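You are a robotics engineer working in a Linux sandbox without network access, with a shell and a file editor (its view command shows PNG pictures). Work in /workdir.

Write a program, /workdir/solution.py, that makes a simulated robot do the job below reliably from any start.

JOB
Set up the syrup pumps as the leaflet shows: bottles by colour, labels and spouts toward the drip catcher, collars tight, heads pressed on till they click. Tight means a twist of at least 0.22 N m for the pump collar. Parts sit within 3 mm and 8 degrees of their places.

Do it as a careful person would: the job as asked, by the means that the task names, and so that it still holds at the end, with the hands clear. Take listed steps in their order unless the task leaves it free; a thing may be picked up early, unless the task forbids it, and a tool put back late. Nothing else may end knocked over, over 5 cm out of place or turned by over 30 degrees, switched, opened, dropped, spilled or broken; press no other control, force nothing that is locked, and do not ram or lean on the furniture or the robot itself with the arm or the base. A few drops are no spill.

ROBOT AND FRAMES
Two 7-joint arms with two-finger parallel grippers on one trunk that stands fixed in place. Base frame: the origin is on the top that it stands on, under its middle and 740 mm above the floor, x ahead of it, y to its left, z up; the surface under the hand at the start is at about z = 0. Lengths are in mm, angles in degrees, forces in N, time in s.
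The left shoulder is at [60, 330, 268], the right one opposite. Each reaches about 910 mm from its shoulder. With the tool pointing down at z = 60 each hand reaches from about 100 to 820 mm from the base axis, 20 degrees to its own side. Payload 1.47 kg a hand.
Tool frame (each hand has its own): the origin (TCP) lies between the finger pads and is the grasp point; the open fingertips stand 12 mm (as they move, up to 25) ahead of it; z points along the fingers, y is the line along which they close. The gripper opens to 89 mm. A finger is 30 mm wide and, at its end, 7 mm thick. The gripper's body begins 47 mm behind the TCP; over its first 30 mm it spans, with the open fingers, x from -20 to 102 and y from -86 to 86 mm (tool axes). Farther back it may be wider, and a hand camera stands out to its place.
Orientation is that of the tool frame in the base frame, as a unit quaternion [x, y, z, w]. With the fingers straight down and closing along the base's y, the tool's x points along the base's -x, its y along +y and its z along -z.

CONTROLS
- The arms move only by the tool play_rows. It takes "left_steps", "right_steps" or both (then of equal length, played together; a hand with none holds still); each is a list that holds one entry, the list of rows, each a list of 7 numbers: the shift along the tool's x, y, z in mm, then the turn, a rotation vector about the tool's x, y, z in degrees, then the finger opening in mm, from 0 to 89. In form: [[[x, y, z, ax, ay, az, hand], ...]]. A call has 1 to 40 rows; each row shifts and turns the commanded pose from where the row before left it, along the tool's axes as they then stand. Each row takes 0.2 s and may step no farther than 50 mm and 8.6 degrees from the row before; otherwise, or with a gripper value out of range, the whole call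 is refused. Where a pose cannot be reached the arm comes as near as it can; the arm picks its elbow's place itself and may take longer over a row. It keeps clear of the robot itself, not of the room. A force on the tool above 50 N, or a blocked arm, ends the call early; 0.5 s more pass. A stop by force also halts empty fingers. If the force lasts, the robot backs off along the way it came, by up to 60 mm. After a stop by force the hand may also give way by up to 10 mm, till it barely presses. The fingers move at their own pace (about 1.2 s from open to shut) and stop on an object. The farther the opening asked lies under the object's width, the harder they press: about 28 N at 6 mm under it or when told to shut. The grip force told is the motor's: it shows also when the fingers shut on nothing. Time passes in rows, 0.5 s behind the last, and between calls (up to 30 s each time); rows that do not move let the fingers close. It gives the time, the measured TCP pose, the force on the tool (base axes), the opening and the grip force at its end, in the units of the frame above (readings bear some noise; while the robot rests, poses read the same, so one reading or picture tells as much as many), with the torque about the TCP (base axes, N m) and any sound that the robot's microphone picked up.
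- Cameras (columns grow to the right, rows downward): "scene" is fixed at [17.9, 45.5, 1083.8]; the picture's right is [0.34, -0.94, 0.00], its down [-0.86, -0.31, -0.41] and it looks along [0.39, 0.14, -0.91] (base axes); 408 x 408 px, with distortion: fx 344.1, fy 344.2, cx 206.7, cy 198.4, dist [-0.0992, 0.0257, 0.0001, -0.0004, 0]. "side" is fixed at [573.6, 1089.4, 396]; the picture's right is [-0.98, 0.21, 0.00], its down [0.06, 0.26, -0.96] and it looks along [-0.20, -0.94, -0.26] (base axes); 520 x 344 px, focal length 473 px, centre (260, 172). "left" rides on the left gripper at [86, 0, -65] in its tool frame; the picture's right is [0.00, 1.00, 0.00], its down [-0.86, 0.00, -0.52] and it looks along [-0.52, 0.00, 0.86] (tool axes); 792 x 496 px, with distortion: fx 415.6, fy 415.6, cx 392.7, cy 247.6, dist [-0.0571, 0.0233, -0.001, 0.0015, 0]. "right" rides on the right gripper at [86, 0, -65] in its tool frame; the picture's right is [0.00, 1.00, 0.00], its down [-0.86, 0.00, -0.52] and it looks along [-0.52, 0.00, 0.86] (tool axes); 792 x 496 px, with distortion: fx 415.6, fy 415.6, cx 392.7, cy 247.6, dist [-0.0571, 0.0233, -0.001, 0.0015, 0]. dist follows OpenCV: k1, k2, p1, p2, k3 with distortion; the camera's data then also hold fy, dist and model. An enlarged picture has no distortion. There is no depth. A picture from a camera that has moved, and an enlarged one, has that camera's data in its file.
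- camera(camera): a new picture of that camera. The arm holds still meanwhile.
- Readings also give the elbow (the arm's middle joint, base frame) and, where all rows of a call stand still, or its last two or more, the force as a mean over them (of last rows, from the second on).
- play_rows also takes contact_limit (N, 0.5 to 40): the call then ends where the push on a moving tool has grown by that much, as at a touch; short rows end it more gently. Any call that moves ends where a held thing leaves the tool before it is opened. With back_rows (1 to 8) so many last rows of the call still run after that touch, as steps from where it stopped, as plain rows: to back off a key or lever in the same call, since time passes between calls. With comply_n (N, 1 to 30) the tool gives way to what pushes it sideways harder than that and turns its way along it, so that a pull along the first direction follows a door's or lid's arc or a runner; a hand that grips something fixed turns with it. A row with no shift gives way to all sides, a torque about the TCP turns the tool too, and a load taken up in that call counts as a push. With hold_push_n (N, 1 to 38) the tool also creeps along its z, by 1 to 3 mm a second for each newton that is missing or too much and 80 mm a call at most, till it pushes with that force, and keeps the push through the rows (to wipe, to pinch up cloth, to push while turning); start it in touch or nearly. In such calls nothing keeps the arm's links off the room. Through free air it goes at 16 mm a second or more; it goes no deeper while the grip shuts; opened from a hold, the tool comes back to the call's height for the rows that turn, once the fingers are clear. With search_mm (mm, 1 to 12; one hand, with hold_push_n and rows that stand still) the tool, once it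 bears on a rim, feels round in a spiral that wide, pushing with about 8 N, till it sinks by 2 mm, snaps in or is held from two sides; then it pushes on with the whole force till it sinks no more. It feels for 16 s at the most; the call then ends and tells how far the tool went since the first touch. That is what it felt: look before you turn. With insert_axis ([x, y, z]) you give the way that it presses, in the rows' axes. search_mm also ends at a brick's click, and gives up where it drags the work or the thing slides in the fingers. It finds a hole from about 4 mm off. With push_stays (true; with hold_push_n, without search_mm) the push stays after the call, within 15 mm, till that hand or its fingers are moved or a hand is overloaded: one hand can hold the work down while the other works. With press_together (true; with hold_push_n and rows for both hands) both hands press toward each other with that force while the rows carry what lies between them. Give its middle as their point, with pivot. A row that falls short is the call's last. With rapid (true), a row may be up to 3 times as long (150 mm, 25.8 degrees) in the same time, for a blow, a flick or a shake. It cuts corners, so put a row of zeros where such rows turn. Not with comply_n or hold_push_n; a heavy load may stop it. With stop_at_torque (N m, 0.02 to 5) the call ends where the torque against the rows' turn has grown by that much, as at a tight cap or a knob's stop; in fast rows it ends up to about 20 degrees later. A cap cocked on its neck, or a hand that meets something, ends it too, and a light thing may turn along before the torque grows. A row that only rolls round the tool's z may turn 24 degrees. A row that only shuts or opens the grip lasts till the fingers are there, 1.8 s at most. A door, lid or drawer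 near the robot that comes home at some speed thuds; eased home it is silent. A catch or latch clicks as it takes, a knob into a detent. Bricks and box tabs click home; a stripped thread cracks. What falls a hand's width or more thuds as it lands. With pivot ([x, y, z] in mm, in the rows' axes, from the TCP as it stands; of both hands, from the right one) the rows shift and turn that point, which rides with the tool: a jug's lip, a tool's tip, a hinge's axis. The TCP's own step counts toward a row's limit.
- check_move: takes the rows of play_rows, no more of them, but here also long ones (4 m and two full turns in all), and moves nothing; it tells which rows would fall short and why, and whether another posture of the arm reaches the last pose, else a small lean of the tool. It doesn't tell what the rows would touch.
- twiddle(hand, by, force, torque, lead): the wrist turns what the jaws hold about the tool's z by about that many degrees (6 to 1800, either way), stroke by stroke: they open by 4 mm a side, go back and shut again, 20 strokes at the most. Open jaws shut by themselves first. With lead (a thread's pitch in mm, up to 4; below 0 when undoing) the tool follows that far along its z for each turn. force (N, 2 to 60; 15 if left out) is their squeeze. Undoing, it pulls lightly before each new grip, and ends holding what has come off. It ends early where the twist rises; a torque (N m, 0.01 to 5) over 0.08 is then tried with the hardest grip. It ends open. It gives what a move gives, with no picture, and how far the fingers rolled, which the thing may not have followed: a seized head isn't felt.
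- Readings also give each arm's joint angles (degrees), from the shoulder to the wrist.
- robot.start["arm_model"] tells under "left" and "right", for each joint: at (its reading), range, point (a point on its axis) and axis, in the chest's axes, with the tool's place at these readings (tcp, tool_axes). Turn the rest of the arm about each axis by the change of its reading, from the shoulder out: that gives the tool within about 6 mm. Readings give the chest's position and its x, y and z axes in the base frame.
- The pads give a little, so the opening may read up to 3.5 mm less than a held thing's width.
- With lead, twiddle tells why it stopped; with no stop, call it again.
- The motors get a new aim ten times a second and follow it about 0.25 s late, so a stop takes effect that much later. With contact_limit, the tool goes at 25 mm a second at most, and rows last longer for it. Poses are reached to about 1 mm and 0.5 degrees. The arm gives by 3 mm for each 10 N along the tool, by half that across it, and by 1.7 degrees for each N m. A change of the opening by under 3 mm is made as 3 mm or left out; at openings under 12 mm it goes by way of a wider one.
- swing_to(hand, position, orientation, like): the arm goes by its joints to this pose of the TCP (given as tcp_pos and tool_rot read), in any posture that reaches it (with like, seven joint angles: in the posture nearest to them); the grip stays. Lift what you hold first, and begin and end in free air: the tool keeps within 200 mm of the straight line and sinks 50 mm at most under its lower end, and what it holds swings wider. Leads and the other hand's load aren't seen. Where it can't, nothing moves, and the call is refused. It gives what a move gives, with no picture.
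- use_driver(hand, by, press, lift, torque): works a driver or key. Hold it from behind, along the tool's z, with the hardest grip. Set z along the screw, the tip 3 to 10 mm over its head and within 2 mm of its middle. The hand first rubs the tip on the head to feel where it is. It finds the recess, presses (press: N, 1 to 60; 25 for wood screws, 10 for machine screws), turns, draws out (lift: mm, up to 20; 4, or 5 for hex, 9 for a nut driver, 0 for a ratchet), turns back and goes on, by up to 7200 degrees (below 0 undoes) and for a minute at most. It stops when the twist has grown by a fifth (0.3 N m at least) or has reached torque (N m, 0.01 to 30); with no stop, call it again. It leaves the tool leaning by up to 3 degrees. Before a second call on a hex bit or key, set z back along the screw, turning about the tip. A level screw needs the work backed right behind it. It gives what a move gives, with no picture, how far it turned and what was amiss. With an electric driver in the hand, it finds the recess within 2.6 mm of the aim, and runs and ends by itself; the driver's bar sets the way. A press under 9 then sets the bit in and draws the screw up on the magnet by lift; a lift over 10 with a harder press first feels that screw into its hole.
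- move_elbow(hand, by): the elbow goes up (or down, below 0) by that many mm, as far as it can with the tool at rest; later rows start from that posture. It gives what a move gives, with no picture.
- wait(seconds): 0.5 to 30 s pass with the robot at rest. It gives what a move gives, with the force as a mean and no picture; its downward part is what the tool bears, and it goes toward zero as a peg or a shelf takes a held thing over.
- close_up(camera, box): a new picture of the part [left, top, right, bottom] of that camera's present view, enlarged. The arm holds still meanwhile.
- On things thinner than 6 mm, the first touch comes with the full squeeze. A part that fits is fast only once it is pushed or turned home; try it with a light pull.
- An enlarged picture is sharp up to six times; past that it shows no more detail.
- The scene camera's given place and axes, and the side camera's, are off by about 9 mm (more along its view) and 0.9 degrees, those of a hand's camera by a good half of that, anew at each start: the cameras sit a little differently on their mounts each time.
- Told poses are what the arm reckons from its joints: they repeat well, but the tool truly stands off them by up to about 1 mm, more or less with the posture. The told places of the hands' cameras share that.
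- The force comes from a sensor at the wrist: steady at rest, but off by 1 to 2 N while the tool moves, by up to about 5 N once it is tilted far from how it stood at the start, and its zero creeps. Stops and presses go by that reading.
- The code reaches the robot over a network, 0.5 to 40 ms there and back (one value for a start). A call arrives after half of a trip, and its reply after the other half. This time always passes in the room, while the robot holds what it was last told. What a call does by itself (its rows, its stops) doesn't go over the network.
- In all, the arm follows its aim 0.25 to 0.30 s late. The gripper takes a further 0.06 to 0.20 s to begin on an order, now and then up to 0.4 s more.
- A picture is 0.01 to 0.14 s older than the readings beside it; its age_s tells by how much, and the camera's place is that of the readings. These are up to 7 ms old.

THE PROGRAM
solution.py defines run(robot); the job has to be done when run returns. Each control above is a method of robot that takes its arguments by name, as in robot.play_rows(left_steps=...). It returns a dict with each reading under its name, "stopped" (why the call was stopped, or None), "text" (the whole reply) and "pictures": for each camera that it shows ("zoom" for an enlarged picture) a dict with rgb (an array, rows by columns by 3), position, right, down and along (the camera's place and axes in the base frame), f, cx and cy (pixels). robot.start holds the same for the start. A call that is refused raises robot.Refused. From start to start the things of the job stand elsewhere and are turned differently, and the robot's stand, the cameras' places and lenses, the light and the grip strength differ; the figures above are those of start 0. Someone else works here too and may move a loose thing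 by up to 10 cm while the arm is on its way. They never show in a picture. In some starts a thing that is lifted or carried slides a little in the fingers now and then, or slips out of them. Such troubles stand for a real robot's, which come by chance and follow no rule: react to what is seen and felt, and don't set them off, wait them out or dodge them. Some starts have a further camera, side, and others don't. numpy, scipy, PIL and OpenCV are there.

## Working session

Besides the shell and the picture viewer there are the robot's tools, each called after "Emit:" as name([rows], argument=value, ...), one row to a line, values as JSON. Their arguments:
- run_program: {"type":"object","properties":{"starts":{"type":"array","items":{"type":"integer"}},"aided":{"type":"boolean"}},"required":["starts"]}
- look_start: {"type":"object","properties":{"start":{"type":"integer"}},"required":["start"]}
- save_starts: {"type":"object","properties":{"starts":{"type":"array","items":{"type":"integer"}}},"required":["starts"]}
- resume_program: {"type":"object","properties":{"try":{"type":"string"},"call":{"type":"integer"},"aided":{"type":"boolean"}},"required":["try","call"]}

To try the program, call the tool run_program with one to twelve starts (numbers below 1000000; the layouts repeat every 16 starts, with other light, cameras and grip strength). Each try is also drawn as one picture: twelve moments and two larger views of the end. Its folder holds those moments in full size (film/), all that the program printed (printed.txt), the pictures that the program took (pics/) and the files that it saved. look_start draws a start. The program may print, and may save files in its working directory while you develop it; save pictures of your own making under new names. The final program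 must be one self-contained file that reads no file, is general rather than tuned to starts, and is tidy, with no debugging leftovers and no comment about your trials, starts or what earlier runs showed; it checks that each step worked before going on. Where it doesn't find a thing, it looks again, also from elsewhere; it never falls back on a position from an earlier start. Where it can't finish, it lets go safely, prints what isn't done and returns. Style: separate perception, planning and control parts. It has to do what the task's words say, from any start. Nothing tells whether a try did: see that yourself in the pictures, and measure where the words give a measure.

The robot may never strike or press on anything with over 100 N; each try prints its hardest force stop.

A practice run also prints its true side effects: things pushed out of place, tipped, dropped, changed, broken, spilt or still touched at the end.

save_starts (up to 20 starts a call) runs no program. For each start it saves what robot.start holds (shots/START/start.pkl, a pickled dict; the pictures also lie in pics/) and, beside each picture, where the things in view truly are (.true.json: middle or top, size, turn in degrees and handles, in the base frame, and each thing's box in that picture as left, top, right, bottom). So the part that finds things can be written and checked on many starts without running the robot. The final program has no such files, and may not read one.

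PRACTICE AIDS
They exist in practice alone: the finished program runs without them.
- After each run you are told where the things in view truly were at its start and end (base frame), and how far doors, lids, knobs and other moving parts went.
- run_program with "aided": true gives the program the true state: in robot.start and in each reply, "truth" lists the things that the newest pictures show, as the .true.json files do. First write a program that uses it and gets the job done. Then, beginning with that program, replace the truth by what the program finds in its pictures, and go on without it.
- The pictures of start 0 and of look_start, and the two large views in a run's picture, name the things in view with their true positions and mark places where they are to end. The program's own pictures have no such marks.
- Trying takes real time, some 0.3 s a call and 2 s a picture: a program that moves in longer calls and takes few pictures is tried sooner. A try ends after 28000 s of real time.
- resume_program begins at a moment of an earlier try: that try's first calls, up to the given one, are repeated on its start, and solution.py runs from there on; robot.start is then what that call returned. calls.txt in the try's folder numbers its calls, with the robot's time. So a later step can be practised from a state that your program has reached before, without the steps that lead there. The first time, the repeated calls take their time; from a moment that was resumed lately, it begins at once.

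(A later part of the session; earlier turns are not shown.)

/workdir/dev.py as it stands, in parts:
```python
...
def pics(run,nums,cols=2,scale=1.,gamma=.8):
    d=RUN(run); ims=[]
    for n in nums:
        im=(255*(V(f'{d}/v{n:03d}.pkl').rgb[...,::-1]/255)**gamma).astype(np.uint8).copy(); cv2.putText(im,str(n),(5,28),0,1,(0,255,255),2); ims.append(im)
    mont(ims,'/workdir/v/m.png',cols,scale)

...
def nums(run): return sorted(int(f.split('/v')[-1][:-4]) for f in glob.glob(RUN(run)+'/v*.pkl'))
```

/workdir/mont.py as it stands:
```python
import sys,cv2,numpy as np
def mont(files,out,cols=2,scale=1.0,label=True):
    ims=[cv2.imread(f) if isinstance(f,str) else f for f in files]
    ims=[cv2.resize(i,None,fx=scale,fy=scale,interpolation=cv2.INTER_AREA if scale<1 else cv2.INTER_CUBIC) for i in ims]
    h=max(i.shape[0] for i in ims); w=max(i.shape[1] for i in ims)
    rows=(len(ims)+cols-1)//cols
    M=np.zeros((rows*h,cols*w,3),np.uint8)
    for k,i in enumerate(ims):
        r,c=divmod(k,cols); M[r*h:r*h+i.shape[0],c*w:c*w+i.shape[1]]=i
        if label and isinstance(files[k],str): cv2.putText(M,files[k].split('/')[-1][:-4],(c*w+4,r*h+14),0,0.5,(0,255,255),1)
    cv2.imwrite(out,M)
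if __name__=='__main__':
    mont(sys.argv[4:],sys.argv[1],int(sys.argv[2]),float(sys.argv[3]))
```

```bash
cd /workdir && cat src/e_plan.py src/f_control.py
```

```text
# =============================================================================
# Planning: grasps, places to look from, and routes between them
# =============================================================================

SHOULDERS = {"left": np.array([60.0, 330.0, 268.0]), "right": np.array([60.0, -330.0, 268.0])}
SENSES = {"left": 1, "right": -1}
FINGERS_DOWN = twist(about_y=180)
WRIST_BEHIND, WRIST_ASIDE, ARM_LONGEST, ARM_SHORTEST = 247.0, 76.0, 640.0, 185.0
ROW_SHIFT, ROW_TURN = 42.0, 8.2
ROBOT = [Thing("post", POST, np.eye(4)), Thing("mast", MAST, twist(-5, 0, 105, about_y=-13)),
         *(Thing("arm", ARM_FOOT, upright(*shoulder[:2])) for shoulder in SHOULDERS.values())]


def tool_pose(point, azimuth, lean=0.0):
    """The tool with its camera looking toward the azimuth and its fingers leaning that way."""
    return upright(*point, azimuth) @ twist(about_y=-lean) @ FINGERS_DOWN


def looking_at(camera, target, azimuth, distance, lean=0.0):
    """The tool's pose that puts the target in the middle of the picture; camera is its pose in the tool's frame."""
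    tool = tool_pose((0, 0, 0), azimuth, lean)
    return twist(*(target - mapped(tool @ camera, (0, 0, distance)))) @ tool


def azimuth_and_lean(tool):
    """The tool's turn about the upright, and the rotation vector that then tips it."""
    axis = np.cross(-UP, tool[:3, 2])
    lean = unit(axis) * np.degrees(np.arctan2(length(axis), -tool[2, 2]))
    return yaw_of(twist(0, 0, 0, *-lean) @ tool @ FINGERS_DOWN), lean


def wrist_of(side, tool):
    return tool[:3, 3] - WRIST_BEHIND * tool[:3, 2] - SHOULDERS[side]


def stretch(side, tool):
    """The distance from the shoulder to the wrist joint."""
    wrist = wrist_of(side, tool)
    return length(wrist - WRIST_ASIDE * unit(wrist - tool[:3, 2] * (wrist @ tool[:3, 2])))


def roll_of(side, tool):
    """The last joint's angle, counted so that the ends of its range lie near 0 and 360."""
    outward = direction(heading(wrist_of(side, tool))) @ tool[:3, :3]
    return np.degrees(np.arctan2(outward[1], -outward[0])) * -1 % 360


def in_reach(side, tool, spare_roll=22.0):
    return (ARM_SHORTEST < stretch(side, tool) < ARM_LONGEST
            and spare_roll < roll_of(side, tool) < 360 - spare_roll)


def highest(side, tool, wanted):
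    """The wanted height for this pose, or the nearest lower one that the arm reaches."""
    for z in np.arange(wanted, 60.0, -5.0):
        if stretch(side, raised(tool, z - tool[2, 3])) < ARM_LONGEST:
            return z
    return tool[2, 3]


def fan(side, radius, height, turn, bearings):
    """Poses round the shoulder from which the camera looks down on the table."""
    return [tool_pose((*(SHOULDERS[side] + radius * direction(bearing))[:2], height), bearing + turn, -18.0)
            for bearing in bearings]


GRIPPERS = {}


def gripper(opening):
    opening = int(round(opening))
    if opening not in GRIPPERS:
        GRIPPERS[opening] = Shape(finger_solids(opening) + PALM + CAMERA_MOUNT)
    return GRIPPERS[opening]


def gap(mover, others, enough):
    """The least distance from a thing to the others, counted up to enough."""
    least, middle = enough, mover.middle
    for other in others:
        if other.distance(middle[None])[0] - mover.shape.radius > least:
            continue
        pair = (mover, other) if other.shape.radius > 110 else (other, mover)
        points = mapped(pair[0].pose, pair[0].shape.points)
        points = points[length(points - pair[1].middle, axis=1) < pair[1].shape.radius + least]
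        if len(points):
            least = min(least, pair[1].distance(points).min())
    return least


def clearance(tools, opening, others, load=None, enough=30.0):
    """The least gap of the gripper, and of a load posed in the tool's frame, over these poses."""
    least = enough
    for tool in tools:
        least = gap(Thing("gripper", gripper(opening), tool), others, least)
        if load is not None:
            carried = load.at(tool @ load.pose)
            least = gap(carried, others, least)
        if least < -5:
            break
    return least


def line(start, goal, shift=ROW_SHIFT, turn=ROW_TURN):
    """Poses, a row apart, straight from the start to the goal."""
    step = untwist(inverse(start) @ goal)
    count = max(1, int(np.ceil(max(length(step[:3]) / shift, length(step[3:]) / turn))))
    return [start @ twist(*step * (index + 1) / count) for index in range(count)]


def sweep(side, start, goal, height, bulge, timing):
    """Poses that rise, go round the shoulder at the height, and sink to the goal.

    The hand turns during the part of the way that timing gives, in the sense that keeps its last joint in range.
    """
    shoulder = SHOULDERS[side][:2]
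    ends = [pose[:2, 3] - shoulder for pose in (start, goal)]
    radii, bearing = [length(end) for end in ends], heading(ends[0])
    swing = heading(ends[1]) - bearing
    (azimuth, lean), (last_azimuth, last_lean) = azimuth_and_lean(start), azimuth_and_lean(goal)
    turn = roll_of(side, goal) - roll_of(side, start) + swing
    turn += wrapped(last_azimuth - azimuth - turn)
    way = abs(np.radians(swing)) * max(radii) + abs(radii[1] - radii[0]) + 2 * abs(bulge)
    turning = np.hypot(turn, length(last_lean - lean)) / (timing[1] - timing[0])
    count = max(1, int(np.ceil(max(way / ROW_SHIFT, turning / (ROW_TURN - 0.4)))))
    level = []
    for share in np.linspace(0, 1, count + 1):
        turned = np.clip((share - timing[0]) / (timing[1] - timing[0]), 0, 1)
        radius = radii[0] + share * (radii[1] - radii[0]) + bulge * np.sin(np.pi * share)
        pose = twist(0, 0, 0, *(lean + turned * (last_lean - lean))) @ tool_pose((0, 0, 0), azimuth + turned * turn)
        pose[:2, 3] = shoulder + radius * direction(bearing + share * swing)[:2]
        wanted = max(height, start[2, 3] + share * (goal[2, 3] - start[2, 3]))
        pose[2, 3] = wanted
        level.append(raised(pose, highest(side, pose, wanted) - wanted))
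    corners = [start, *level, goal]
    return [pose for first, second in itertools.pairwise(corners) if not np.allclose(first, second, atol=1e-3)
            for pose in line(first, second)]


def route(side, start, goal, opening, others, load=None):
    """The plainest way from pose to pose that keeps clear of the others, and how clear it keeps."""
    hanging = fingertips_ahead(opening) if load is None else mapped(load.pose, load.shape.points)[:, 2].max()
    wanted = min(22.0, *(clearance([end], opening, others, load) - 1 for end in (start, goal)))
    lowest = min(start[2, 3], goal[2, 3])
    heights = sorted({max(lowest, hanging + over) for over in (75, 165, 225, 300)})
    spare_roll = min(15.0, *(abs(wrapped(roll_of(side, end))) for end in (start, goal))) - 3
    best = (None, -np.inf)
    for bulge, timing, height in itertools.product((0, -70, 70, 140, -140), ((0, 1), (0.5, 1), (0, 0.5)), heights):
        poses = sweep(side, start, goal, height, bulge, timing) or [goal]
        if all(in_reach(side, pose, spare_roll) for pose in poses[:-1]):
            kept = clearance(poses, opening, others, load, wanted)
            if kept > best[1]:
                best = (poses, kept)
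            if kept >= wanted:
                break
    return best


@dataclass(frozen=True)
class Hold:
    """How a kind of part is taken."""
    width: float            # between the pads
    tips_z: float           # height on the part down to which the fingertips reach
    spare: float            # the opening exceeds the width by this on the way in
    squeeze: float          # and lies under it by this to hold
    turns: tuple            # azimuths against the part's yaw
    leans: tuple
    lift: float             # how far the part is drawn out
    round: bool = False


ANY_TURN = tuple(range(0, 360, 15))
HOLDS = {
    "catcher": Hold(50, CATCHER_TOP - 6.0, 16, 9, (0, 180), (0,), 60),
    "bottle": Hold(50, 74, 20, 9, (0, 90, 180, 270), (0, -12, 12, -24, 24), 45),
    "body": Hold(10, 131, 22, 10, ANY_TURN, (0, -12, 12, -24, 24), 122, round=True),
    "collar": Hold(36.5, 7, 16, 9, ANY_TURN, (0, -12, 12, -24, 24), 60, round=True),
    "spring": Hold(20.5, 8, 16, 4, ANY_TURN, (0, -12, 12, -24, 24, -34, 34), 60, round=True),
    "head": Hold(32, 11, 16, 9, (90, 270, 60, 120, 240, 300), (0, -12, 12, -24, 24), 60),
}


def grasp_pose(thing, turn, lean):
    """The tool's pose to hold the thing, which stands upright."""
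    hold, slant = HOLDS[thing.name], np.radians(abs(lean))
    lower_corner = 6 * np.cos(slant) + 15 * np.sin(slant)
    pinch = hold.tips_z + max(6.0, lower_corner - 3)
    return thing.pose @ tool_pose((0, 0, pinch), turn, lean) @ twist(z=6 - fingertips_ahead(hold.width))


def drawn_out(name, tool, by):
    """The tool moved back from a grasp: upward with tall parts, else along its own axis."""
    return raised(tool, by) if name in ("bottle", "body") else tool @ twist(z=-by)


@dataclass
class Plan:
    """A way to move a part: the hand, the grasp, and the part's turn at its place."""
    side: str
    turn: float
    lean: float
    place: np.ndarray
    cost: float


def tightness(gap_left):
    return 60 * np.exp(-gap_left / 5)


def pick_cost(side, thing, turn, lean, others):
    hold, tool = HOLDS[thing.name], grasp_pose(thing, turn, lean)
    way = [drawn_out(thing.name, tool, by) for by in (0, 25, 50, max(hold.lift, 70))]
    if not all(in_reach(side, pose) for pose in (way[0], way[-1])):
        return None
    kept = clearance(way, hold.width + hold.spare, others, enough=25.0)
    if kept < 1 or gap(Thing("palm", gripper(hold.width + hold.spare), tool), [thing], 5.0) < 0:
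        return None
    return tightness(kept) + 0.5 * abs(lean) + 0.15 * max(stretch(side, way[-1]) - 590, 0)


def place_cost(side, thing, turn, lean, others, rise):
    """What it costs to hold the thing so at its place, the thing's pose; None if that can't be done."""
    tool = grasp_pose(thing, turn, lean)
    way = [raised(tool, by) for by in (0, 30, rise)]
    if not all(in_reach(side, pose, 30.0) for pose in (way[0], way[-1])):
        return None
    kept = clearance(way, HOLDS[thing.name].width + 8, others, enough=20.0)
    if kept < 1:
        return None
    return tightness(kept) + 0.15 * max(stretch(side, way[-1]) - 570, 0) + 0.1 * max(260 - stretch(side, tool), 0)


def plans(thing, places, rise, others, near_place, side_costs):
    """The ways to take the thing to one of these poses, best first."""
    hold, found = HOLDS[thing.name], []
    for side, lean in itertools.product(side_costs, hold.leans):
        if abs(lean) > 0 and any(plan.cost < 0.5 * abs(lean) for plan in found):
            continue
        picks = {turn: cost for turn in hold.turns if (cost := pick_cost(side, thing, turn, lean, others)) is not None}
        ends = {}
        for turn, place in itertools.product(picks, places):
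            key = round(wrapped(yaw_of(place) + turn))
            if key not in ends:
                ends[key] = place_cost(side, thing.at(place), turn, lean, near_place, rise)
            if ends[key] is not None:
                rolls = [roll_of(side, grasp_pose(thing.at(pose), turn, lean)) for pose in (thing.pose, place)]
                cost = side_costs[side] + picks[turn] + ends[key] + 0.02 * abs(rolls[1] - rolls[0])
                found.append(Plan(side, turn, lean, place, cost + 0.01 * abs(rolls[0] - 180)))
    return sorted(found, key=lambda plan: plan.cost)


# =============================================================================
# Control: one hand with its camera
# =============================================================================

class Setback(Exception):
    """A step did not come off."""


class Hand:
    """Moves one arm. Rows add to the commanded pose, so that pose is kept here as the aim."""

    def __init__(self, robot, side):
        self.robot, self.side, self.mount = robot, side, Mount()
        self.reply = robot.start
        self.aim, self.asked = self.pose, float(np.clip(self.opening, 0, 89))
        picture = robot.start["pictures"][side]
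        self.camera, self.lens = inverse(self.pose) @ camera_pose(picture), picture

    def _reading(self, name):
        return np.array(self.reply[f"{self.side}_{name}"], float)

    @property
    def pose(self):
        pose = np.eye(4)
        pose[:3, :3], pose[:3, 3] = Rotation.from_quat(self._reading("tool_rot")).as_matrix(), self._reading("tcp_pos")
        return pose

    @property
    def opening(self):
        return float(self._reading("opening"))

    @property
    def force(self):
        return self._reading("ft_force")

    @property
    def torque(self):
        return self._reading("ft_torque")

    def _rows(self, poses, start):
        return [[*map(float, untwist(inverse(first) @ second)), self.asked]
                for first, second in itertools.pairwise([start, *poses])]

    def _play(self, rows, **options):
        self.reply = self.robot.play_rows(**{f"{self.side}_steps": [rows]}, **options)
        LOG(self, rows, options)
        return self.reply["stopped"]

    @property
    def fell_short(self):
        return any("out of reach" in key for key in self.reply)

    @property
    def heard(self):
        return str(self.reply.get("heard") or "")

    @property
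    def wound_up(self):
        """Whether the last joint stands a turn away from where the plans take it to be."""
        roll = 180 + self._reading("joint angles")[6] * SENSES[self.side]
        return abs(roll - roll_of(self.side, self.pose)) > 150

    def can_follow(self, poses):
        """Asks the robot whether the arm gets through these poses."""
        stride = -(-len(poses) // 40)
        rows = self._rows(poses[(len(poses) - 1) % stride::stride], self.aim)
        try:
            reply = self.robot.check_move(**{f"{self.side}_steps": [rows]})
            NOTE("check", reply["text"][:300])
        except self.robot.Refused:
            return False
        return "every row is in reach" in reply["text"]

    def follow(self, poses, **options):
        """Goes through the poses, one to a row, and rests. Returns why it was stopped, or None."""
        poses = list(poses) + ([] if options else [poses[-1]])
        for first in range(0, len(poses), 40):
            part = poses[first:first + 40]
            stopped = self._play(self._rows(part, self.aim), **options)
            if stopped or self.fell_short or "hold_push_n" in options:
                self.aim = self.pose
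                return stopped or ("out of reach" if self.fell_short else None)
            self.aim = part[-1]
        if not options and length(self.force) < 8:
            self.aim = self.aim @ twist(*0.3 * untwist(inverse(self.aim) @ self.pose))
        return None

    def go(self, poses):
        """Goes through the poses in free air."""
        if stopped := self.follow(poses):
            raise Setback(f"the {self.side} arm was stopped: {stopped}")

    def move(self, goal, pace=ROW_SHIFT):
        self.go(line(self.aim, goal, pace))

    def feel(self, goal, limit, pace=4.0):
        """Goes straight toward the goal till the push has grown by the limit; tells whether it did."""
        stopped = self.follow(line(self.aim, goal, pace), contact_limit=limit)
        if stopped and "force" not in stopped:
            raise Setback(f"the {self.side} arm was stopped: {stopped}")
        return bool(stopped)

    def press(self, force, rows, shift=(0.0, 0.0), **options):
        """Pushes straight down with the force, and meanwhile shifts by so much in the level."""
        poses = [twist(*np.multiply(shift, min(1.0, (row + 1) / max(rows - 2, 1)))) @ self.aim for row in range(rows)]
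        self.follow(poses, hold_push_n=force, insert_axis=(-UP @ self.aim[:3, :3]).tolist(), **options)

    def screw(self, by, torque, lead):
        """Turns what lies between the fingers, stroke by stroke. Returns how far, and why it stopped."""
        self.reply = self.robot.twiddle(hand=self.side, by=by, force=15, torque=torque, lead=lead)
        LOG(self, [], {})
        self.aim, self.asked = self.pose, self.opening
        return abs(self.reply.get("fingers rolled", 0.0)), self.reply["stopped"] or ""

    def swing(self, goal):
        """Goes by the joints to the goal, into a plain posture with the elbow up."""
        first = -heading(wrist_of(self.side, goal)) * SENSES[self.side]
        last = (roll_of(self.side, goal) - 180) * SENSES[self.side]
        try:
            self.reply = self.robot.swing_to(hand=self.side, position=goal[:3, 3].tolist(),
                                             orientation=Rotation.from_matrix(goal[:3, :3]).as_quat().tolist(),
                                             like=[first, -10.0, 0.0, 100.0, 0.0, 80.0, last])
        except self.robot.Refused as refusal:
            raise Setback(f"the {self.side} arm cannot change its posture") from refusal
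        self.aim = self.pose

    def set_fingers(self, opening):
        self.asked = float(np.clip(opening, 0, 89))
        self._play([[0.0] * 6 + [self.asked]])

    def view_from(self, tool):
        """What the camera would take in with the tool at this pose; the picture itself is not new."""
        view = View(self.lens, self.mount, [Thing("fingers", Shape(finger_solids(self.opening)), tool)])
        view.told = tool @ self.camera
        return view

    def look(self, points=None, margin=12.0):
        """A new picture, enlarged around the points if they are given."""
        size = np.array(self.lens["rgb"].shape[1::-1])
        if points is None:
            picture = self.robot.camera(camera=self.side)["pictures"][self.side]
        else:
            view = self.view_from(self.pose)
            pixels = view.project(points)
            spare = margin * view.focal[0] / length(view.eye - points, axis=1).min()
            low, high = np.clip(pixels.min(0) - spare, 0, size - 40), np.clip(pixels.max(0) + spare, 40, size)
            low, high = np.minimum(low, high - 40), np.maximum(high, low + 40)
            picture = self.robot.close_up(camera=self.side, box=[*map(int, low), *map(int, high)])["pictures"]["zoom"]
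        tool = camera_pose(picture) @ inverse(self.camera)
        view = View(picture, self.mount, self.view_from(tool).in_the_way)
        KEEP(self, picture, view, tool)
        return view
```

```bash
cd /workdir && cat src/g_job.py src/z_debug.py build.py dev.py fake.py
```

```text
# =============================================================================
# The job
# =============================================================================

HOVER = 75.0


class Job:
    def __init__(self, robot):
        self.hands = {side: Hand(robot, side) for side in SHOULDERS}
        self.bench = Bench()

    def obstacles(self, hand, *without):
        idle = [Thing("gripper", gripper(other.opening), other.aim) for other in self.hands.values() if other is not hand]
        return self.bench.things(*without) + ROBOT + idle

    def travel(self, hand, goal, load=None):
        poses, kept = route(hand.side, hand.aim, goal, hand.asked, self.obstacles(hand), load)
        NOTE("route", kept, poses and len(poses))
        if poses is None or kept < 1:
            raise Setback(f"the {hand.side} arm has no clear way")
        if stopped := hand.follow(poses):
            raise Setback(f"the {hand.side} arm was stopped: {stopped}")

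    def park(self, hand):
        """Folds the arm, so that it passes the wall, and swings it out of the other arm's way."""
        sense = 1 if hand.side == "left" else -1
        bearing = heading(hand.aim[:2, 3] - SHOULDERS[hand.side][:2])
        for bearing, radius in ((bearing, 185), (sense * 125, 185), (sense * 135, 330)):
            place = SHOULDERS[hand.side] + direction(bearing) * radius + UP * 70
            self.travel(hand, tool_pose(place, bearing + sense * 90))

    def calibrate(self, hand):
        views, centre = [], self.bench.caddy.middle
        inward = heading(SHOULDERS[hand.side][:2] - centre[:2])
        turns = [(-125, 300, 0), (-65, 420, -20), (0, 260, 0), (0, 430, 10), (65, 300, -20), (125, 400, 0)]
        if roll_of(hand.side, hand.aim) > 180:
            turns.reverse()
        for turn, distance, lean in turns:
            for farther in (0, 50, 100, -50):
                tool = looking_at(hand.camera, centre, inward + turn, distance + farther, lean)
                if in_reach(hand.side, tool) and clearance([tool], hand.asked, self.obstacles(hand), enough=40) >= 40:
                    self.travel(hand, tool)
                    views.append(hand.look(mapped(self.bench.caddy.pose, CADDY.points), 30))
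                    break
        found = calibrate(hand.mount, views, self.bench.caddy, self.bench.things(self.bench.caddy))
        NOTE("calibrated", hand.mount.error, found)
        self.bench.caddy.pose = found.pose

    def outline_points(self, thing):
        return mapped(thing.pose, thing.shape.points)

    def sight(self, hand, thing, spread, slack=(0,) * 6, without=(), load=None):
        others = self.bench.things(thing, *without) + ([] if load is None else [load.at(hand.pose @ load.pose)])
        view = hand.look(self.outline_points(thing), 6 + max(spread[:3]))
        found = fit(thing, [view], spread, slack, others)
        NOTE("sight", thing.name, found, untwist(inverse(thing.pose) @ found.pose))
        return found

    def in_hand(self, hand, load, spread=(2, 0, 0, 0, 0, 0), slack=(0, 0.5, 0.3, 0.3, 1, 0.3)):
        carried = load.at(hand.pose @ load.pose)
        view = hand.look(self.outline_points(carried), 10)
        found = fit(carried, [view], spread, slack, axes=hand.pose @ twist(z=fingertips_ahead(hand.opening) - 6))
        NOTE("in hand", load.name, found, untwist(inverse(hand.pose) @ found.pose @ inverse(load.pose)))
        return load.at(inverse(hand.pose) @ found.pose)

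    def take(self, hand, thing, plan):
        hold = HOLDS[thing.name]
        hand.asked = hold.width + hold.spare
        self.travel(hand, drawn_out(thing.name, grasp_pose(thing, plan.turn, plan.lean), HOVER))
        turn = 0 if hold.round else 3
        thing.pose = self.sight(hand, thing, (3, 3, 0, 0, 0, turn)).pose
        tool = grasp_pose(thing, plan.turn, plan.lean)
        hand.move(drawn_out(thing.name, tool, 55))
        if hand.feel(tool, 6):
            raise Setback("touched")
        hand.set_fingers(hold.width - hold.squeeze)
        load = thing.at(inverse(hand.pose) @ thing.pose)
        load.pose[1, 3] = 0
        self.bench.loose.remove(thing)
        hand.move(raised(hand.aim, hold.lift), 15)
        return self.in_hand(hand, load)

    def plan(self, thing, pocket):
        place = self.bench.caddy.pose @ seat(thing.name, pocket)
        turns = ANY_TURN if HOLDS[thing.name].round else (0, 180) if thing.name == "catcher" else (0,)
        hand = self.hands["left"]
        found = plans(thing, [place @ twist(about_z=turn) for turn in turns], 60, self.obstacles(hand, thing),
                      self.obstacles(hand, thing, *[key for key in self.bench.placed if key[1] == pocket],
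                                     *([self.bench.caddy] if thing.name == "catcher" else [])), {"left": 0})
        NOTE("plans", len(found), found[0].turn, found[0].lean, found[0].cost)
        return found[0]


import pickle, time, traceback, copy
np.set_printoptions(precision=2, suppress=True, linewidth=200)
_log = open('log.txt', 'w', buffering=1)
def SAY(*a): print(*a, file=_log)
class Counting:
    "numbers the calls as calls.txt does"
    def __init__(s, robot, n=0): s._r, s.n, s.truth = robot, n, {}
    def __getattr__(s, name):
        a = getattr(s._r, name)
        if name in ('start', 'Refused'): return a
        def call(**kw):
            s.n += 1
            r = a(**kw); s.last = r
            return r
        return call
def LOG(hand, rows, options):
    r = hand.reply
    extra = {k: v for k, v in r.items() if not k.startswith(('left_', 'right_', 'chest', 'text', 'pictures', 'truth', 'time_s', 'left joints', 'right joints', 'stopped in', 'stops so')) and v is not None}
    if 'stopped' in extra: extra['stopped'] = extra['stopped'].split('; the commanded')[0].replace('the force on the tool ', '').replace('stopped in ', '').replace(' (left hand)', '').replace('changed by as much as was asked', 'touch')
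    SAY(f" #{hand.robot.n} {r['time_s']:.0f}s {hand.side[0]} {len(rows)}r {options or ''} at {hand.pose[:3,3]} F{hand.force} T{hand.torque} op {hand.opening}/{r[hand.side+'_gripper_force']} j7 {r[hand.side+'_joint angles'][6]:.0f} {extra or ''}")
def KEEP(hand, picture, view, tool):
    view.number = hand.robot.n; view.tool = tool
    p = {k: v for k, v in picture.items() if k != 'rgb'}
    p.update(png=cv2.imencode('.png', picture['rgb'])[1], hand=hand.side, tool=tool, mount=hand.mount.error.copy(), opening=hand.opening)
    pickle.dump(p, open(f'v{view.number:03d}.pkl', 'wb'))
def _txt(a):
    if isinstance(a, Match): return f'[{a.pose[:3,3]} yaw {yaw_of(a.pose):.2f} tilt {tilt_of(a.pose):.1f} share {a.share:.2f} n {a.count}]'
    if isinstance(a, Thing): return f'<{a.name}{a.colour} {a.pose[:3,3].round(0)} {yaw_of(a.pose):.0f}>'
    if isinstance(a, float): return f'{a:.2f}'
    if isinstance(a, (list, tuple)): return '(' + ' '.join(map(_txt, a)) + ')'
    return str(a)
_ROBOT = [None]
def NOTE(*a): SAY(f'  v{_ROBOT[0].n}', *map(_txt, a))
def TRUE(name, near=None):
    T = [(t['centre'], t['yaw'], t['tilt'], t['foot_top_z']) for t in _ROBOT[0].last.get('truth', []) if name in t['name']]
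    return T if near is None else sorted(T, key=lambda t: length(np.array(t[0][:2]) - near[:2]))[:1]
SHAPES = dict(caddy=CADDY, catcher=CATCHER, bottle=BOTTLE, body=BODY, collar=COLLAR, spring=SPRING, head=HEAD, rack=RACK, wall=WALL)
class _P(pickle.Pickler):
    def persistent_id(s, o):
        if isinstance(o, Shape):
            for k, v in SHAPES.items():
                if o is v: return k
class _U(pickle.Unpickler):
    def persistent_load(s, k): return SHAPES[k]
    def find_class(s, m, n): return globals()[n] if n in globals() and not m.startswith('numpy') else super().find_class(m, n)
def _plain(o):
    if isinstance(o, Shape):
        for k, v in SHAPES.items():
            if o is v: return ('@shape', k)
    if isinstance(o, (list, tuple)): return type(o)(map(_plain, o))
    if isinstance(o, dict): return {k: _plain(v) for k, v in o.items()}
    if type(o).__name__ in globals() and hasattr(o, '__dict__') and globals()[type(o).__name__] is type(o): return ('@obj', type(o).__name__, _plain(o.__dict__))
    return o
def _rich(o):
    if isinstance(o, tuple) and len(o) and isinstance(o[0], str) and o[0] == '@shape': return SHAPES[o[1]]
    if isinstance(o, tuple) and len(o) and isinstance(o[0], str) and o[0] == '@obj':
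        x = object.__new__(globals()[o[1]]); x.__dict__.update(_rich(o[2])); return x
    if isinstance(o, (list, tuple)): return type(o)(map(_rich, o))
    if isinstance(o, dict): return {k: _rich(v) for k, v in o.items()}
    return o
def CHECKPOINT(job, *extra):
    n = _ROBOT[0].n
    hands = {s: {k: (v if k not in ('reply', 'lens') else {a: b for a, b in v.items() if a not in ('pictures', 'truth', 'text', 'rgb')}) for k, v in h.__dict__.items() if k != 'robot'} for s, h in job.hands.items()}
    pickle.dump(_plain(dict(n=n, hands=hands, job={k: v for k, v in job.__dict__.items() if k not in ('hands', 'robot', 'views')}, extra=extra)), open(f'state{n:03d}.pkl', 'wb'))
    SAY('  == checkpoint', n)
def begin(robot):
    if STATE is None:
        _ROBOT[0] = robot = Counting(robot); robot.last = robot.start
        job = Job(robot); job.robot = robot
        return job, ()
    st = _rich(pickle.loads(STATE))
    _ROBOT[0] = robot = Counting(robot, st['n']); robot.last = robot.start
    job = object.__new__(Job); job.__dict__.update(st['job']); job.hands = {}; job.robot = robot
    for s, d in st['hands'].items():
        h = job.hands[s] = object.__new__(Hand); h.__dict__.update(d); h.robot = robot; h.lens['rgb'] = np.zeros((496, 792, 3), np.uint8)
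    return job, st['extra']
def from_truth(job, truth):
    b = job.bench
    for t in truth:
        n = t['name'].split()[-1]; pose = upright(*t['centre'][:2], t['foot_top_z'][0], t['yaw'])
        if n == 'head': pose = pose @ twist(y=20)
        th = Thing(n, SHAPES[n], pose)
        if n == 'caddy': b.caddy = th
        else: b.loose.append(th)
    bodies = [t.pose for t in b.loose if t.name == 'body']
    b.fixtures.append(Thing('rack', RACK, upright(*np.mean(bodies, 0)[:2, 3], 0, yaw_of(bodies[0]))))
    b.fixtures.append(Thing('wall', WALL, upright(525, -240, 0, -132)))
"build.py [dev main.py [state.pkl]] : concatenates src into solution.py; without arguments the debug hooks are stripped"
import sys,glob,re,base64
parts=[open(f).read().rstrip('\n')+'\n' for f in sorted(glob.glob('/workdir/src/[a-h]_*.py'))]
text=''.join(parts)
if len(sys.argv)>1:
    text+=open('/workdir/src/z_debug.py').read()
    text+='\nSTATE=%r\n'%(open(sys.argv[3],'rb').read() if len(sys.argv)>3 else None)
    if len(sys.argv)>2: text+=open(sys.argv[2]).read()
else:
    text=''.join(l for l in text.splitlines(True) if not re.match(r'\s*(LOG|KEEP|NOTE|CHECKPOINT)\(',l))
open('/workdir/solution.py','w').write(text)
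compile(text,'solution.py','exec'); print(len(text.splitlines()),'lines')
"offline helpers: loads the source parts into one namespace"
import glob,pickle,time,sys
def NOTE(*a): print(*[x.round(2) if hasattr(x,'round') else x for x in a])
for f in sorted(glob.glob('/workdir/src/[a-h]_*.py')): exec(compile(open(f).read(),f,'exec'))
from mont import mont
def L(f): return pickle.load(open(f,'rb'))
def draw(view,things,others=(),gamma=.7):
    im=(255*(view.rgb[...,::-1]/255)**gamma).astype(np.uint8).copy()
    for t in things:
        o=Outline(view,t,[x for x in others if x is not t])
        if not len(o): continue
        off,cl=o.nearest_edges(max(1.2,.5*o.scale))
        for u,c in zip(o.pixels,cl): cv2.circle(im,tuple((u*16).astype(int)),16,(0,255,255) if c>CLEAR_EDGE else (255,0,255),-1,cv2.LINE_AA,4)
    return im
def show(m): return f'{m.pose[:3,3].round(2)} yaw {yaw_of(m.pose):.2f} tilt {tilt_of(m.pose):.2f} share {m.share:.2f} n {m.count}'
def V(f,mount=None):
    p=L(f); p['rgb']=cv2.imdecode(p['png'],1)
    v=View(p,mount or Mount(p['mount']),[Thing('fingers',Shape(finger_solids(p['opening'])),p['tool'])]); v.tool=p['tool']; v.hand=p['hand']; return v
def pics(run,nums,cols=2,scale=1.,gamma=.8):
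    d=RUN(run); ims=[]
    for n in nums:
        im=(255*(V(f'{d}/v{n:03d}.pkl').rgb[...,::-1]/255)**gamma).astype(np.uint8).copy(); cv2.putText(im,str(n),(5,28),0,1,(0,255,255),2); ims.append(im)
    mont(ims,'/workdir/v/m.png',cols,scale)

def RUN(run): return glob.glob(f'/workdir/runs/{run:03d}_*')[0] if isinstance(run,int) else f'/workdir/runs/{run[0]:03d}_start{run[1]}'
def nums(run): return sorted(int(f.split('/v')[-1][:-4]) for f in glob.glob(RUN(run)+'/v*.pkl'))
"smoke test: runs solution.py on a kinematic stand-in with the start's pictures"
import sys,pickle,runpy,os,numpy as np
from scipy.spatial.transform import Rotation as Ro
from truths import truth
i=int(sys.argv[1]); S=pickle.load(open(f'shots/{i}/start.pkl','rb')); S['truth']=truth(i)
class Robot:
    class Refused(Exception): pass
    start=S
    def __init__(s): s.r={k:v for k,v in S.items() if k not in('pictures',)}; s.r['stopped']=None; s.cam={}
    def T(s,h,r=None):
        r=r or s.r; T=np.eye(4); T[:3,:3]=Ro.from_quat(r[h+'_tool_rot']).as_matrix(); T[:3,3]=r[h+'_tcp_pos']; return T
    def play_rows(s,**k):
        h='left' if 'left_steps' in k else 'right'; T=s.T(h)
        for row in k[h+'_steps'][0]:
            assert np.linalg.norm(row[:3])<=50 and np.linalg.norm(row[3:6])<=8.6,row
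            D=np.eye(4); D[:3,:3]=Ro.from_rotvec(row[3:6],degrees=True).as_matrix(); D[:3,3]=row[:3]; T=T@D
        s.r=dict(s.r); s.r.update({h+'_tcp_pos':T[:3,3].round(1).tolist(),h+'_tool_rot':Ro.from_matrix(T[:3,:3]).as_quat().tolist(),h+'_opening':row[6]})
        s.r[h+'_joint angles']=[0]*6+[(G['roll_of'](h,T)-180)*(1 if h=='left' else -1)]
        return s.r
    def check_move(s,**k): return dict(text='every row is in reach')
    def wait(s,**k): return s.r
    def camera(s,camera,key=None):
        p=dict(S['pictures'][camera]); M=s.T(camera)@np.linalg.inv(s.T(camera,S))
        p['position']=M[:3,:3]@p['position']+M[:3,3]
        for k in('right','down','along'): p[k]=M[:3,:3]@p[k]
        return dict(pictures={key or camera:p},truth=S['truth'])
    def close_up(s,camera,box): return s.camera(camera,'zoom')
os.makedirs('/tmp/fake',exist_ok=True); os.chdir('/tmp/fake'); G=runpy.run_path('/workdir/solution.py'); G['run'](Robot())
```

```bash
cd /workdir && cat x/s1.py x/d1.py; for f in x/t2.py x/t7.py x/t8.py; do echo "--- $f"; cat $f; done; cat truths.py; ls runs; nproc; free -g
```

```text
def run(robot):
    job,_=begin(robot); robot=job.robot
    L,R=job.hands['left'],job.hands['right']
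    job.park(R)
    T=list(robot.start['truth'])
    for tool in fan('left',470,350,-90,range(48,-81,-16)):
        job.travel(L,tool); L.look(); T+=robot.last.get('truth',[])
    NOTE('second')
    for tool in fan('left',300,350,90,range(-80,49,32)):
        job.travel(L,tool); L.look(); T+=robot.last.get('truth',[])
    from_truth(job, robot.start['truth'])
    NOTE('calib')
    job.calibrate(L)
    pickle.dump(list({(t['name'],tuple(t['centre'])):t for t in T}.values()),open('truth.pkl','wb'))
    CHECKPOINT(job)
import sys; sys.path.insert(0,'/workdir')
from dev import *
np.set_printoptions(precision=2,suppress=True,linewidth=200)
ims=[]
for st in (13,0,9,2):
    run=(19,st); ns=nums(run); d=RUN(run)
    txt=[l for l in open(d+'/log.txt') if 'calibrated' in l][0]; err=np.array(txt.split('[')[1].split(']')[0].split(),float)
    m=Mount(); views=[V(f'{d}/v{n:03d}.pkl',m) for n in ns[:14]]
    T=L(d+'/truth.pkl')
    def tr(n): return [(t['centre'][:2],t['yaw']) for t in T if n in t['name']]
    t0=time.time()
    print('==',st)
    c=Chart(views,4.0).search(top_outline(CADDY,34),34,range(0,360,3),3); print('caddy',[(p[:2,3],yaw_of(p).round()) for p in c],tr('caddy'),round(time.time()-t0,1))
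    m.error=err
    for name,shape,z,step,yaws,most in (('catcher',CATCHER,16.6,2.5,range(0,180,3),2),('rack',RACK,128,4,range(0,180,3),2),('bottle',BOTTLE,127,1.5,[0],5),('collar',COLLAR,19.4,1.5,[0],6),('head',HEAD,25,2,range(0,360,10),6),('spring',SPRING,21,1.5,[0],8)):
        t0=time.time(); c=Chart(views,step).search(top_outline(shape,z),z,yaws,most); print(name,' '.join('%d,%d/%d'%(*p[:2,3],yaw_of(p)) for p in c),round(time.time()-t0,1))
    ch=Chart(views,2.0); im=np.dstack([ch.mean(0,lambda t:t[...,k]) for k in (2,1,0)]); ims.append(np.clip(im,0,255).astype(np.uint8).transpose(1,0,2)[::-1,::-1])
mont(ims,'/workdir/v/m.png',4,.6)
--- x/t2.py
def run(robot):
    job,(load,plan)=begin(robot)
    L=job.hands['left']; b=job.bench
    tray=upright(0,TRAY_Y,0)
    flip=twist(about_z=yaw_of(inverse(b.caddy.pose)@plan.place))
    def measure():
        view=L.look()
        ax=L.pose@twist(z=15)
        c=fit(load.at(L.pose@load.pose),[view],(2,0,0,0,0,0),(0,.5,.3,.3,1,.3),axes=ax)
        k=fit(b.caddy,[view],(2,2,0,0,0,1),others=[load.at(c.pose)])
        NOTE('rel',untwist(inverse(k.pose@tray)@c.pose@flip),c.share,k.share,k.count, untwist(inverse(b.caddy.pose)@k.pose))
        load.pose=inverse(L.pose)@c.pose; b.caddy.pose=k.pose
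    def P(x,y,z,phi,psi): return b.caddy.pose@tray@twist(x,y,z,phi,psi)@flip@inverse(load.pose)
    measure()
    L.move(P(-2,1.5,26,8,1.2),10); measure()
    L.move(P(-2,1.5,16.3,8,1.2),2); measure()
    L.move(P(.7,0,16.3,8,1.2),1); measure()
    L.move(P(.5,0,13.5,8,0),1); measure()
    L.move(P(.3,-1,13,8,0),1); measure()
    L.set_fingers(55); L.look()
    L.move(L.aim@twist(z=-50),10); L.look()
    print(TRUE('catcher'))
    CHECKPOINT(job)
    L.set_fingers(0)
    for pace,lim in ((1,3),(2,5),(5,5),(5,15)):
        L.move(b.caddy.pose@tool_pose((42,30,34+24+8),0))
        L.feel(raised(L.aim,-20),lim,pace); L.rest(); NOTE(L.force,L.pose[2,3])
    L.move(raised(L.aim,50))
--- x/t7.py
def run(robot):
    job,(place,)=begin(robot); robot=job.robot; robot.n=168
    L=job.hands['left']; b=job.bench
    L.reply=robot.start; L.aim=L.pose
    b.placed['collar',0]=Thing('collar',COLLAR,seat('collar',0))
    def aim(load,place):
        view=L.look(); t=b.in_caddy('body',0)
        m=fit(t,[view],(2,2,0,0,0,0),others=[load.at(L.pose@load.pose)]+b.things(('body',0)))
        t=b.in_caddy('collar',0)
        c=fit(t,[view],(2,2,0,0,0,0),others=[load.at(L.pose@load.pose)]+b.things(('collar',0)))
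        NOTE('stem',m,'collar',c)
        place=place.copy(); place[:2,3]=m.pose[:2,3]; return place
    t=[t for t in b.loose if t.name=='spring' and abs(t.pose[0,3]-302)<5][0]
    plan=job.plan(t,0)
    load=job.take(L,t,plan)
    job.travel(L, raised(plan.place,72)@inverse(load.pose), load)
    place=aim(load,plan.place)
    L.move(raised(place,50)@inverse(load.pose),10)
    L.feel(raised(L.aim,-54),3,4); L.rest(); NOTE(L.force, (L.pose@load.pose)[:3,3]); L.look()
    L.set_fingers(30); L.move(raised(L.aim,70)); L.look(); NOTE(TRUE('spring',place[:,3]))
    b.placed['spring',0]=Thing('spring',SPRING,seat('spring',0))
    t=[t for t in b.loose if t.name=='head' and t.pose[0,3]>250][0]
    plan=job.plan(t,0)
    load=job.take(L,t,plan)
    job.travel(L, raised(plan.place,50)@inverse(load.pose), load)
    place=aim(load,plan.place)
    load=job.in_hand(L,load)
    CHECKPOINT(job,load,place)
    L.move(raised(place,26)@inverse(load.pose),10); L.look()
    for i in range(14):
        L.feel(raised(L.aim,-2.5),12,1.25); L.rest(); NOTE(L.force, (L.pose@load.pose)[:3,3]-place[:3,3])
    L.look(); NOTE(TRUE('head',place[:,3]))
    L.set_fingers(42); L.move(raised(L.aim,60)); L.look(); NOTE(TRUE('head',place[:,3]),TRUE('spring',place[:,3]))
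--- x/t8.py
def run(robot):
    job,(load,place)=begin(robot); robot=job.robot
    L=job.hands['left']; b=job.bench
    L.move(raised(place,26)@inverse(load.pose),10)
    L.feel(raised(L.aim,-25),3,2); NOTE(L.force, (L.pose@load.pose)[:3,3]-place[:3,3])
    for f in (6,12,18,24,30,36):
        L.follow([L.aim]*10,hold_push_n=f); NOTE(L.force, untwist(inverse(place)@L.pose@load.pose))
        L.look(); NOTE(TRUE('head',place[:,3]),TRUE('body',place[:,3]))
    SAY(L.reply['text'][-300:])
    L.follow([L.aim]*10,hold_push_n=2)
    L.set_fingers(42); L.move(raised(L.aim,60)); L.look(); NOTE(TRUE('head',place[:,3]),TRUE('spring',place[:,3]))
import json,pickle,glob,numpy as np
def truth(i):
    T={}
    for f in glob.glob(f'shots/{i}/pics/*.true.json'):
        for t in json.load(open(f))['things']:
            T[(t['name'],tuple(t['centre']))]=t
    return sorted(T.values(),key=lambda t:t['name'])
if __name__=='__main__':
  for i in range(16):
    s=pickle.load(open(f'shots/{i}/start.pkl','rb'))
    print('==',i,s['left_tcp_pos'],s['right_tcp_pos'],s['chest position'],list(s['pictures']), s['pictures']['scene']['position'])
    d={}
    for t in truth(i): d.setdefault(t['name'],[]).append('(%d,%d,%d|%d)'%(*t['centre'],t['yaw']))
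    print('  '+'; '.join(k.split()[-1]+' '+' '.join(v) for k,v in d.items()))
002_start3
003_start3
004_start3
005_start3
006_start3
007_start3
008_start3
009_start3
010_start3
011_start3
012_start3
013_start3
014_start3
015_start3
016_start3
017_start3
018_start0
018_start13
019_start0
019_start13
019_start2
019_start9
2
               total        used        free      shared  buff/cache   available
Mem:               3           0           3           0           0           3
Swap:              0           0           0
```

View /workdir/start0/pics/000_scene.png

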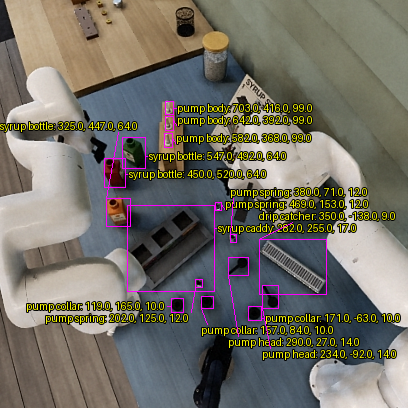

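```bash
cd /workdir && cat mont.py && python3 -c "
from dev import *
ns=nums((19,0)); print(ns)
pics((19,0),ns[:12],3,.6)"
```

```text
import sys,cv2,numpy as np
def mont(files,out,cols=2,scale=1.0,label=True):
    ims=[cv2.imread(f) if isinstance(f,str) else f for f in files]
    ims=[cv2.resize(i,None,fx=scale,fy=scale,interpolation=cv2.INTER_AREA if scale<1 else cv2.INTER_CUBIC) for i in ims]
    h=max(i.shape[0] for i in ims); w=max(i.shape[1] for i in ims)
    rows=(len(ims)+cols-1)//cols
    M=np.zeros((rows*h,cols*w,3),np.uint8)
    for k,i in enumerate(ims):
        r,c=divmod(k,cols); M[r*h:r*h+i.shape[0],c*w:c*w+i.shape[1]]=i
        if label and isinstance(files[k],str): cv2.putText(M,files[k].split('/')[-1][:-4],(c*w+4,r*h+14),0,0.5,(0,255,255),1)
    cv2.imwrite(out,M)
if __name__=='__main__':
    mont(sys.argv[4:],sys.argv[1],int(sys.argv[2]),float(sys.argv[3]))
[5, 7, 9, 11, 13, 15, 17, 19, 21, 23, 25, 27, 29, 31, 33, 35, 37, 39, 41, 43]
```

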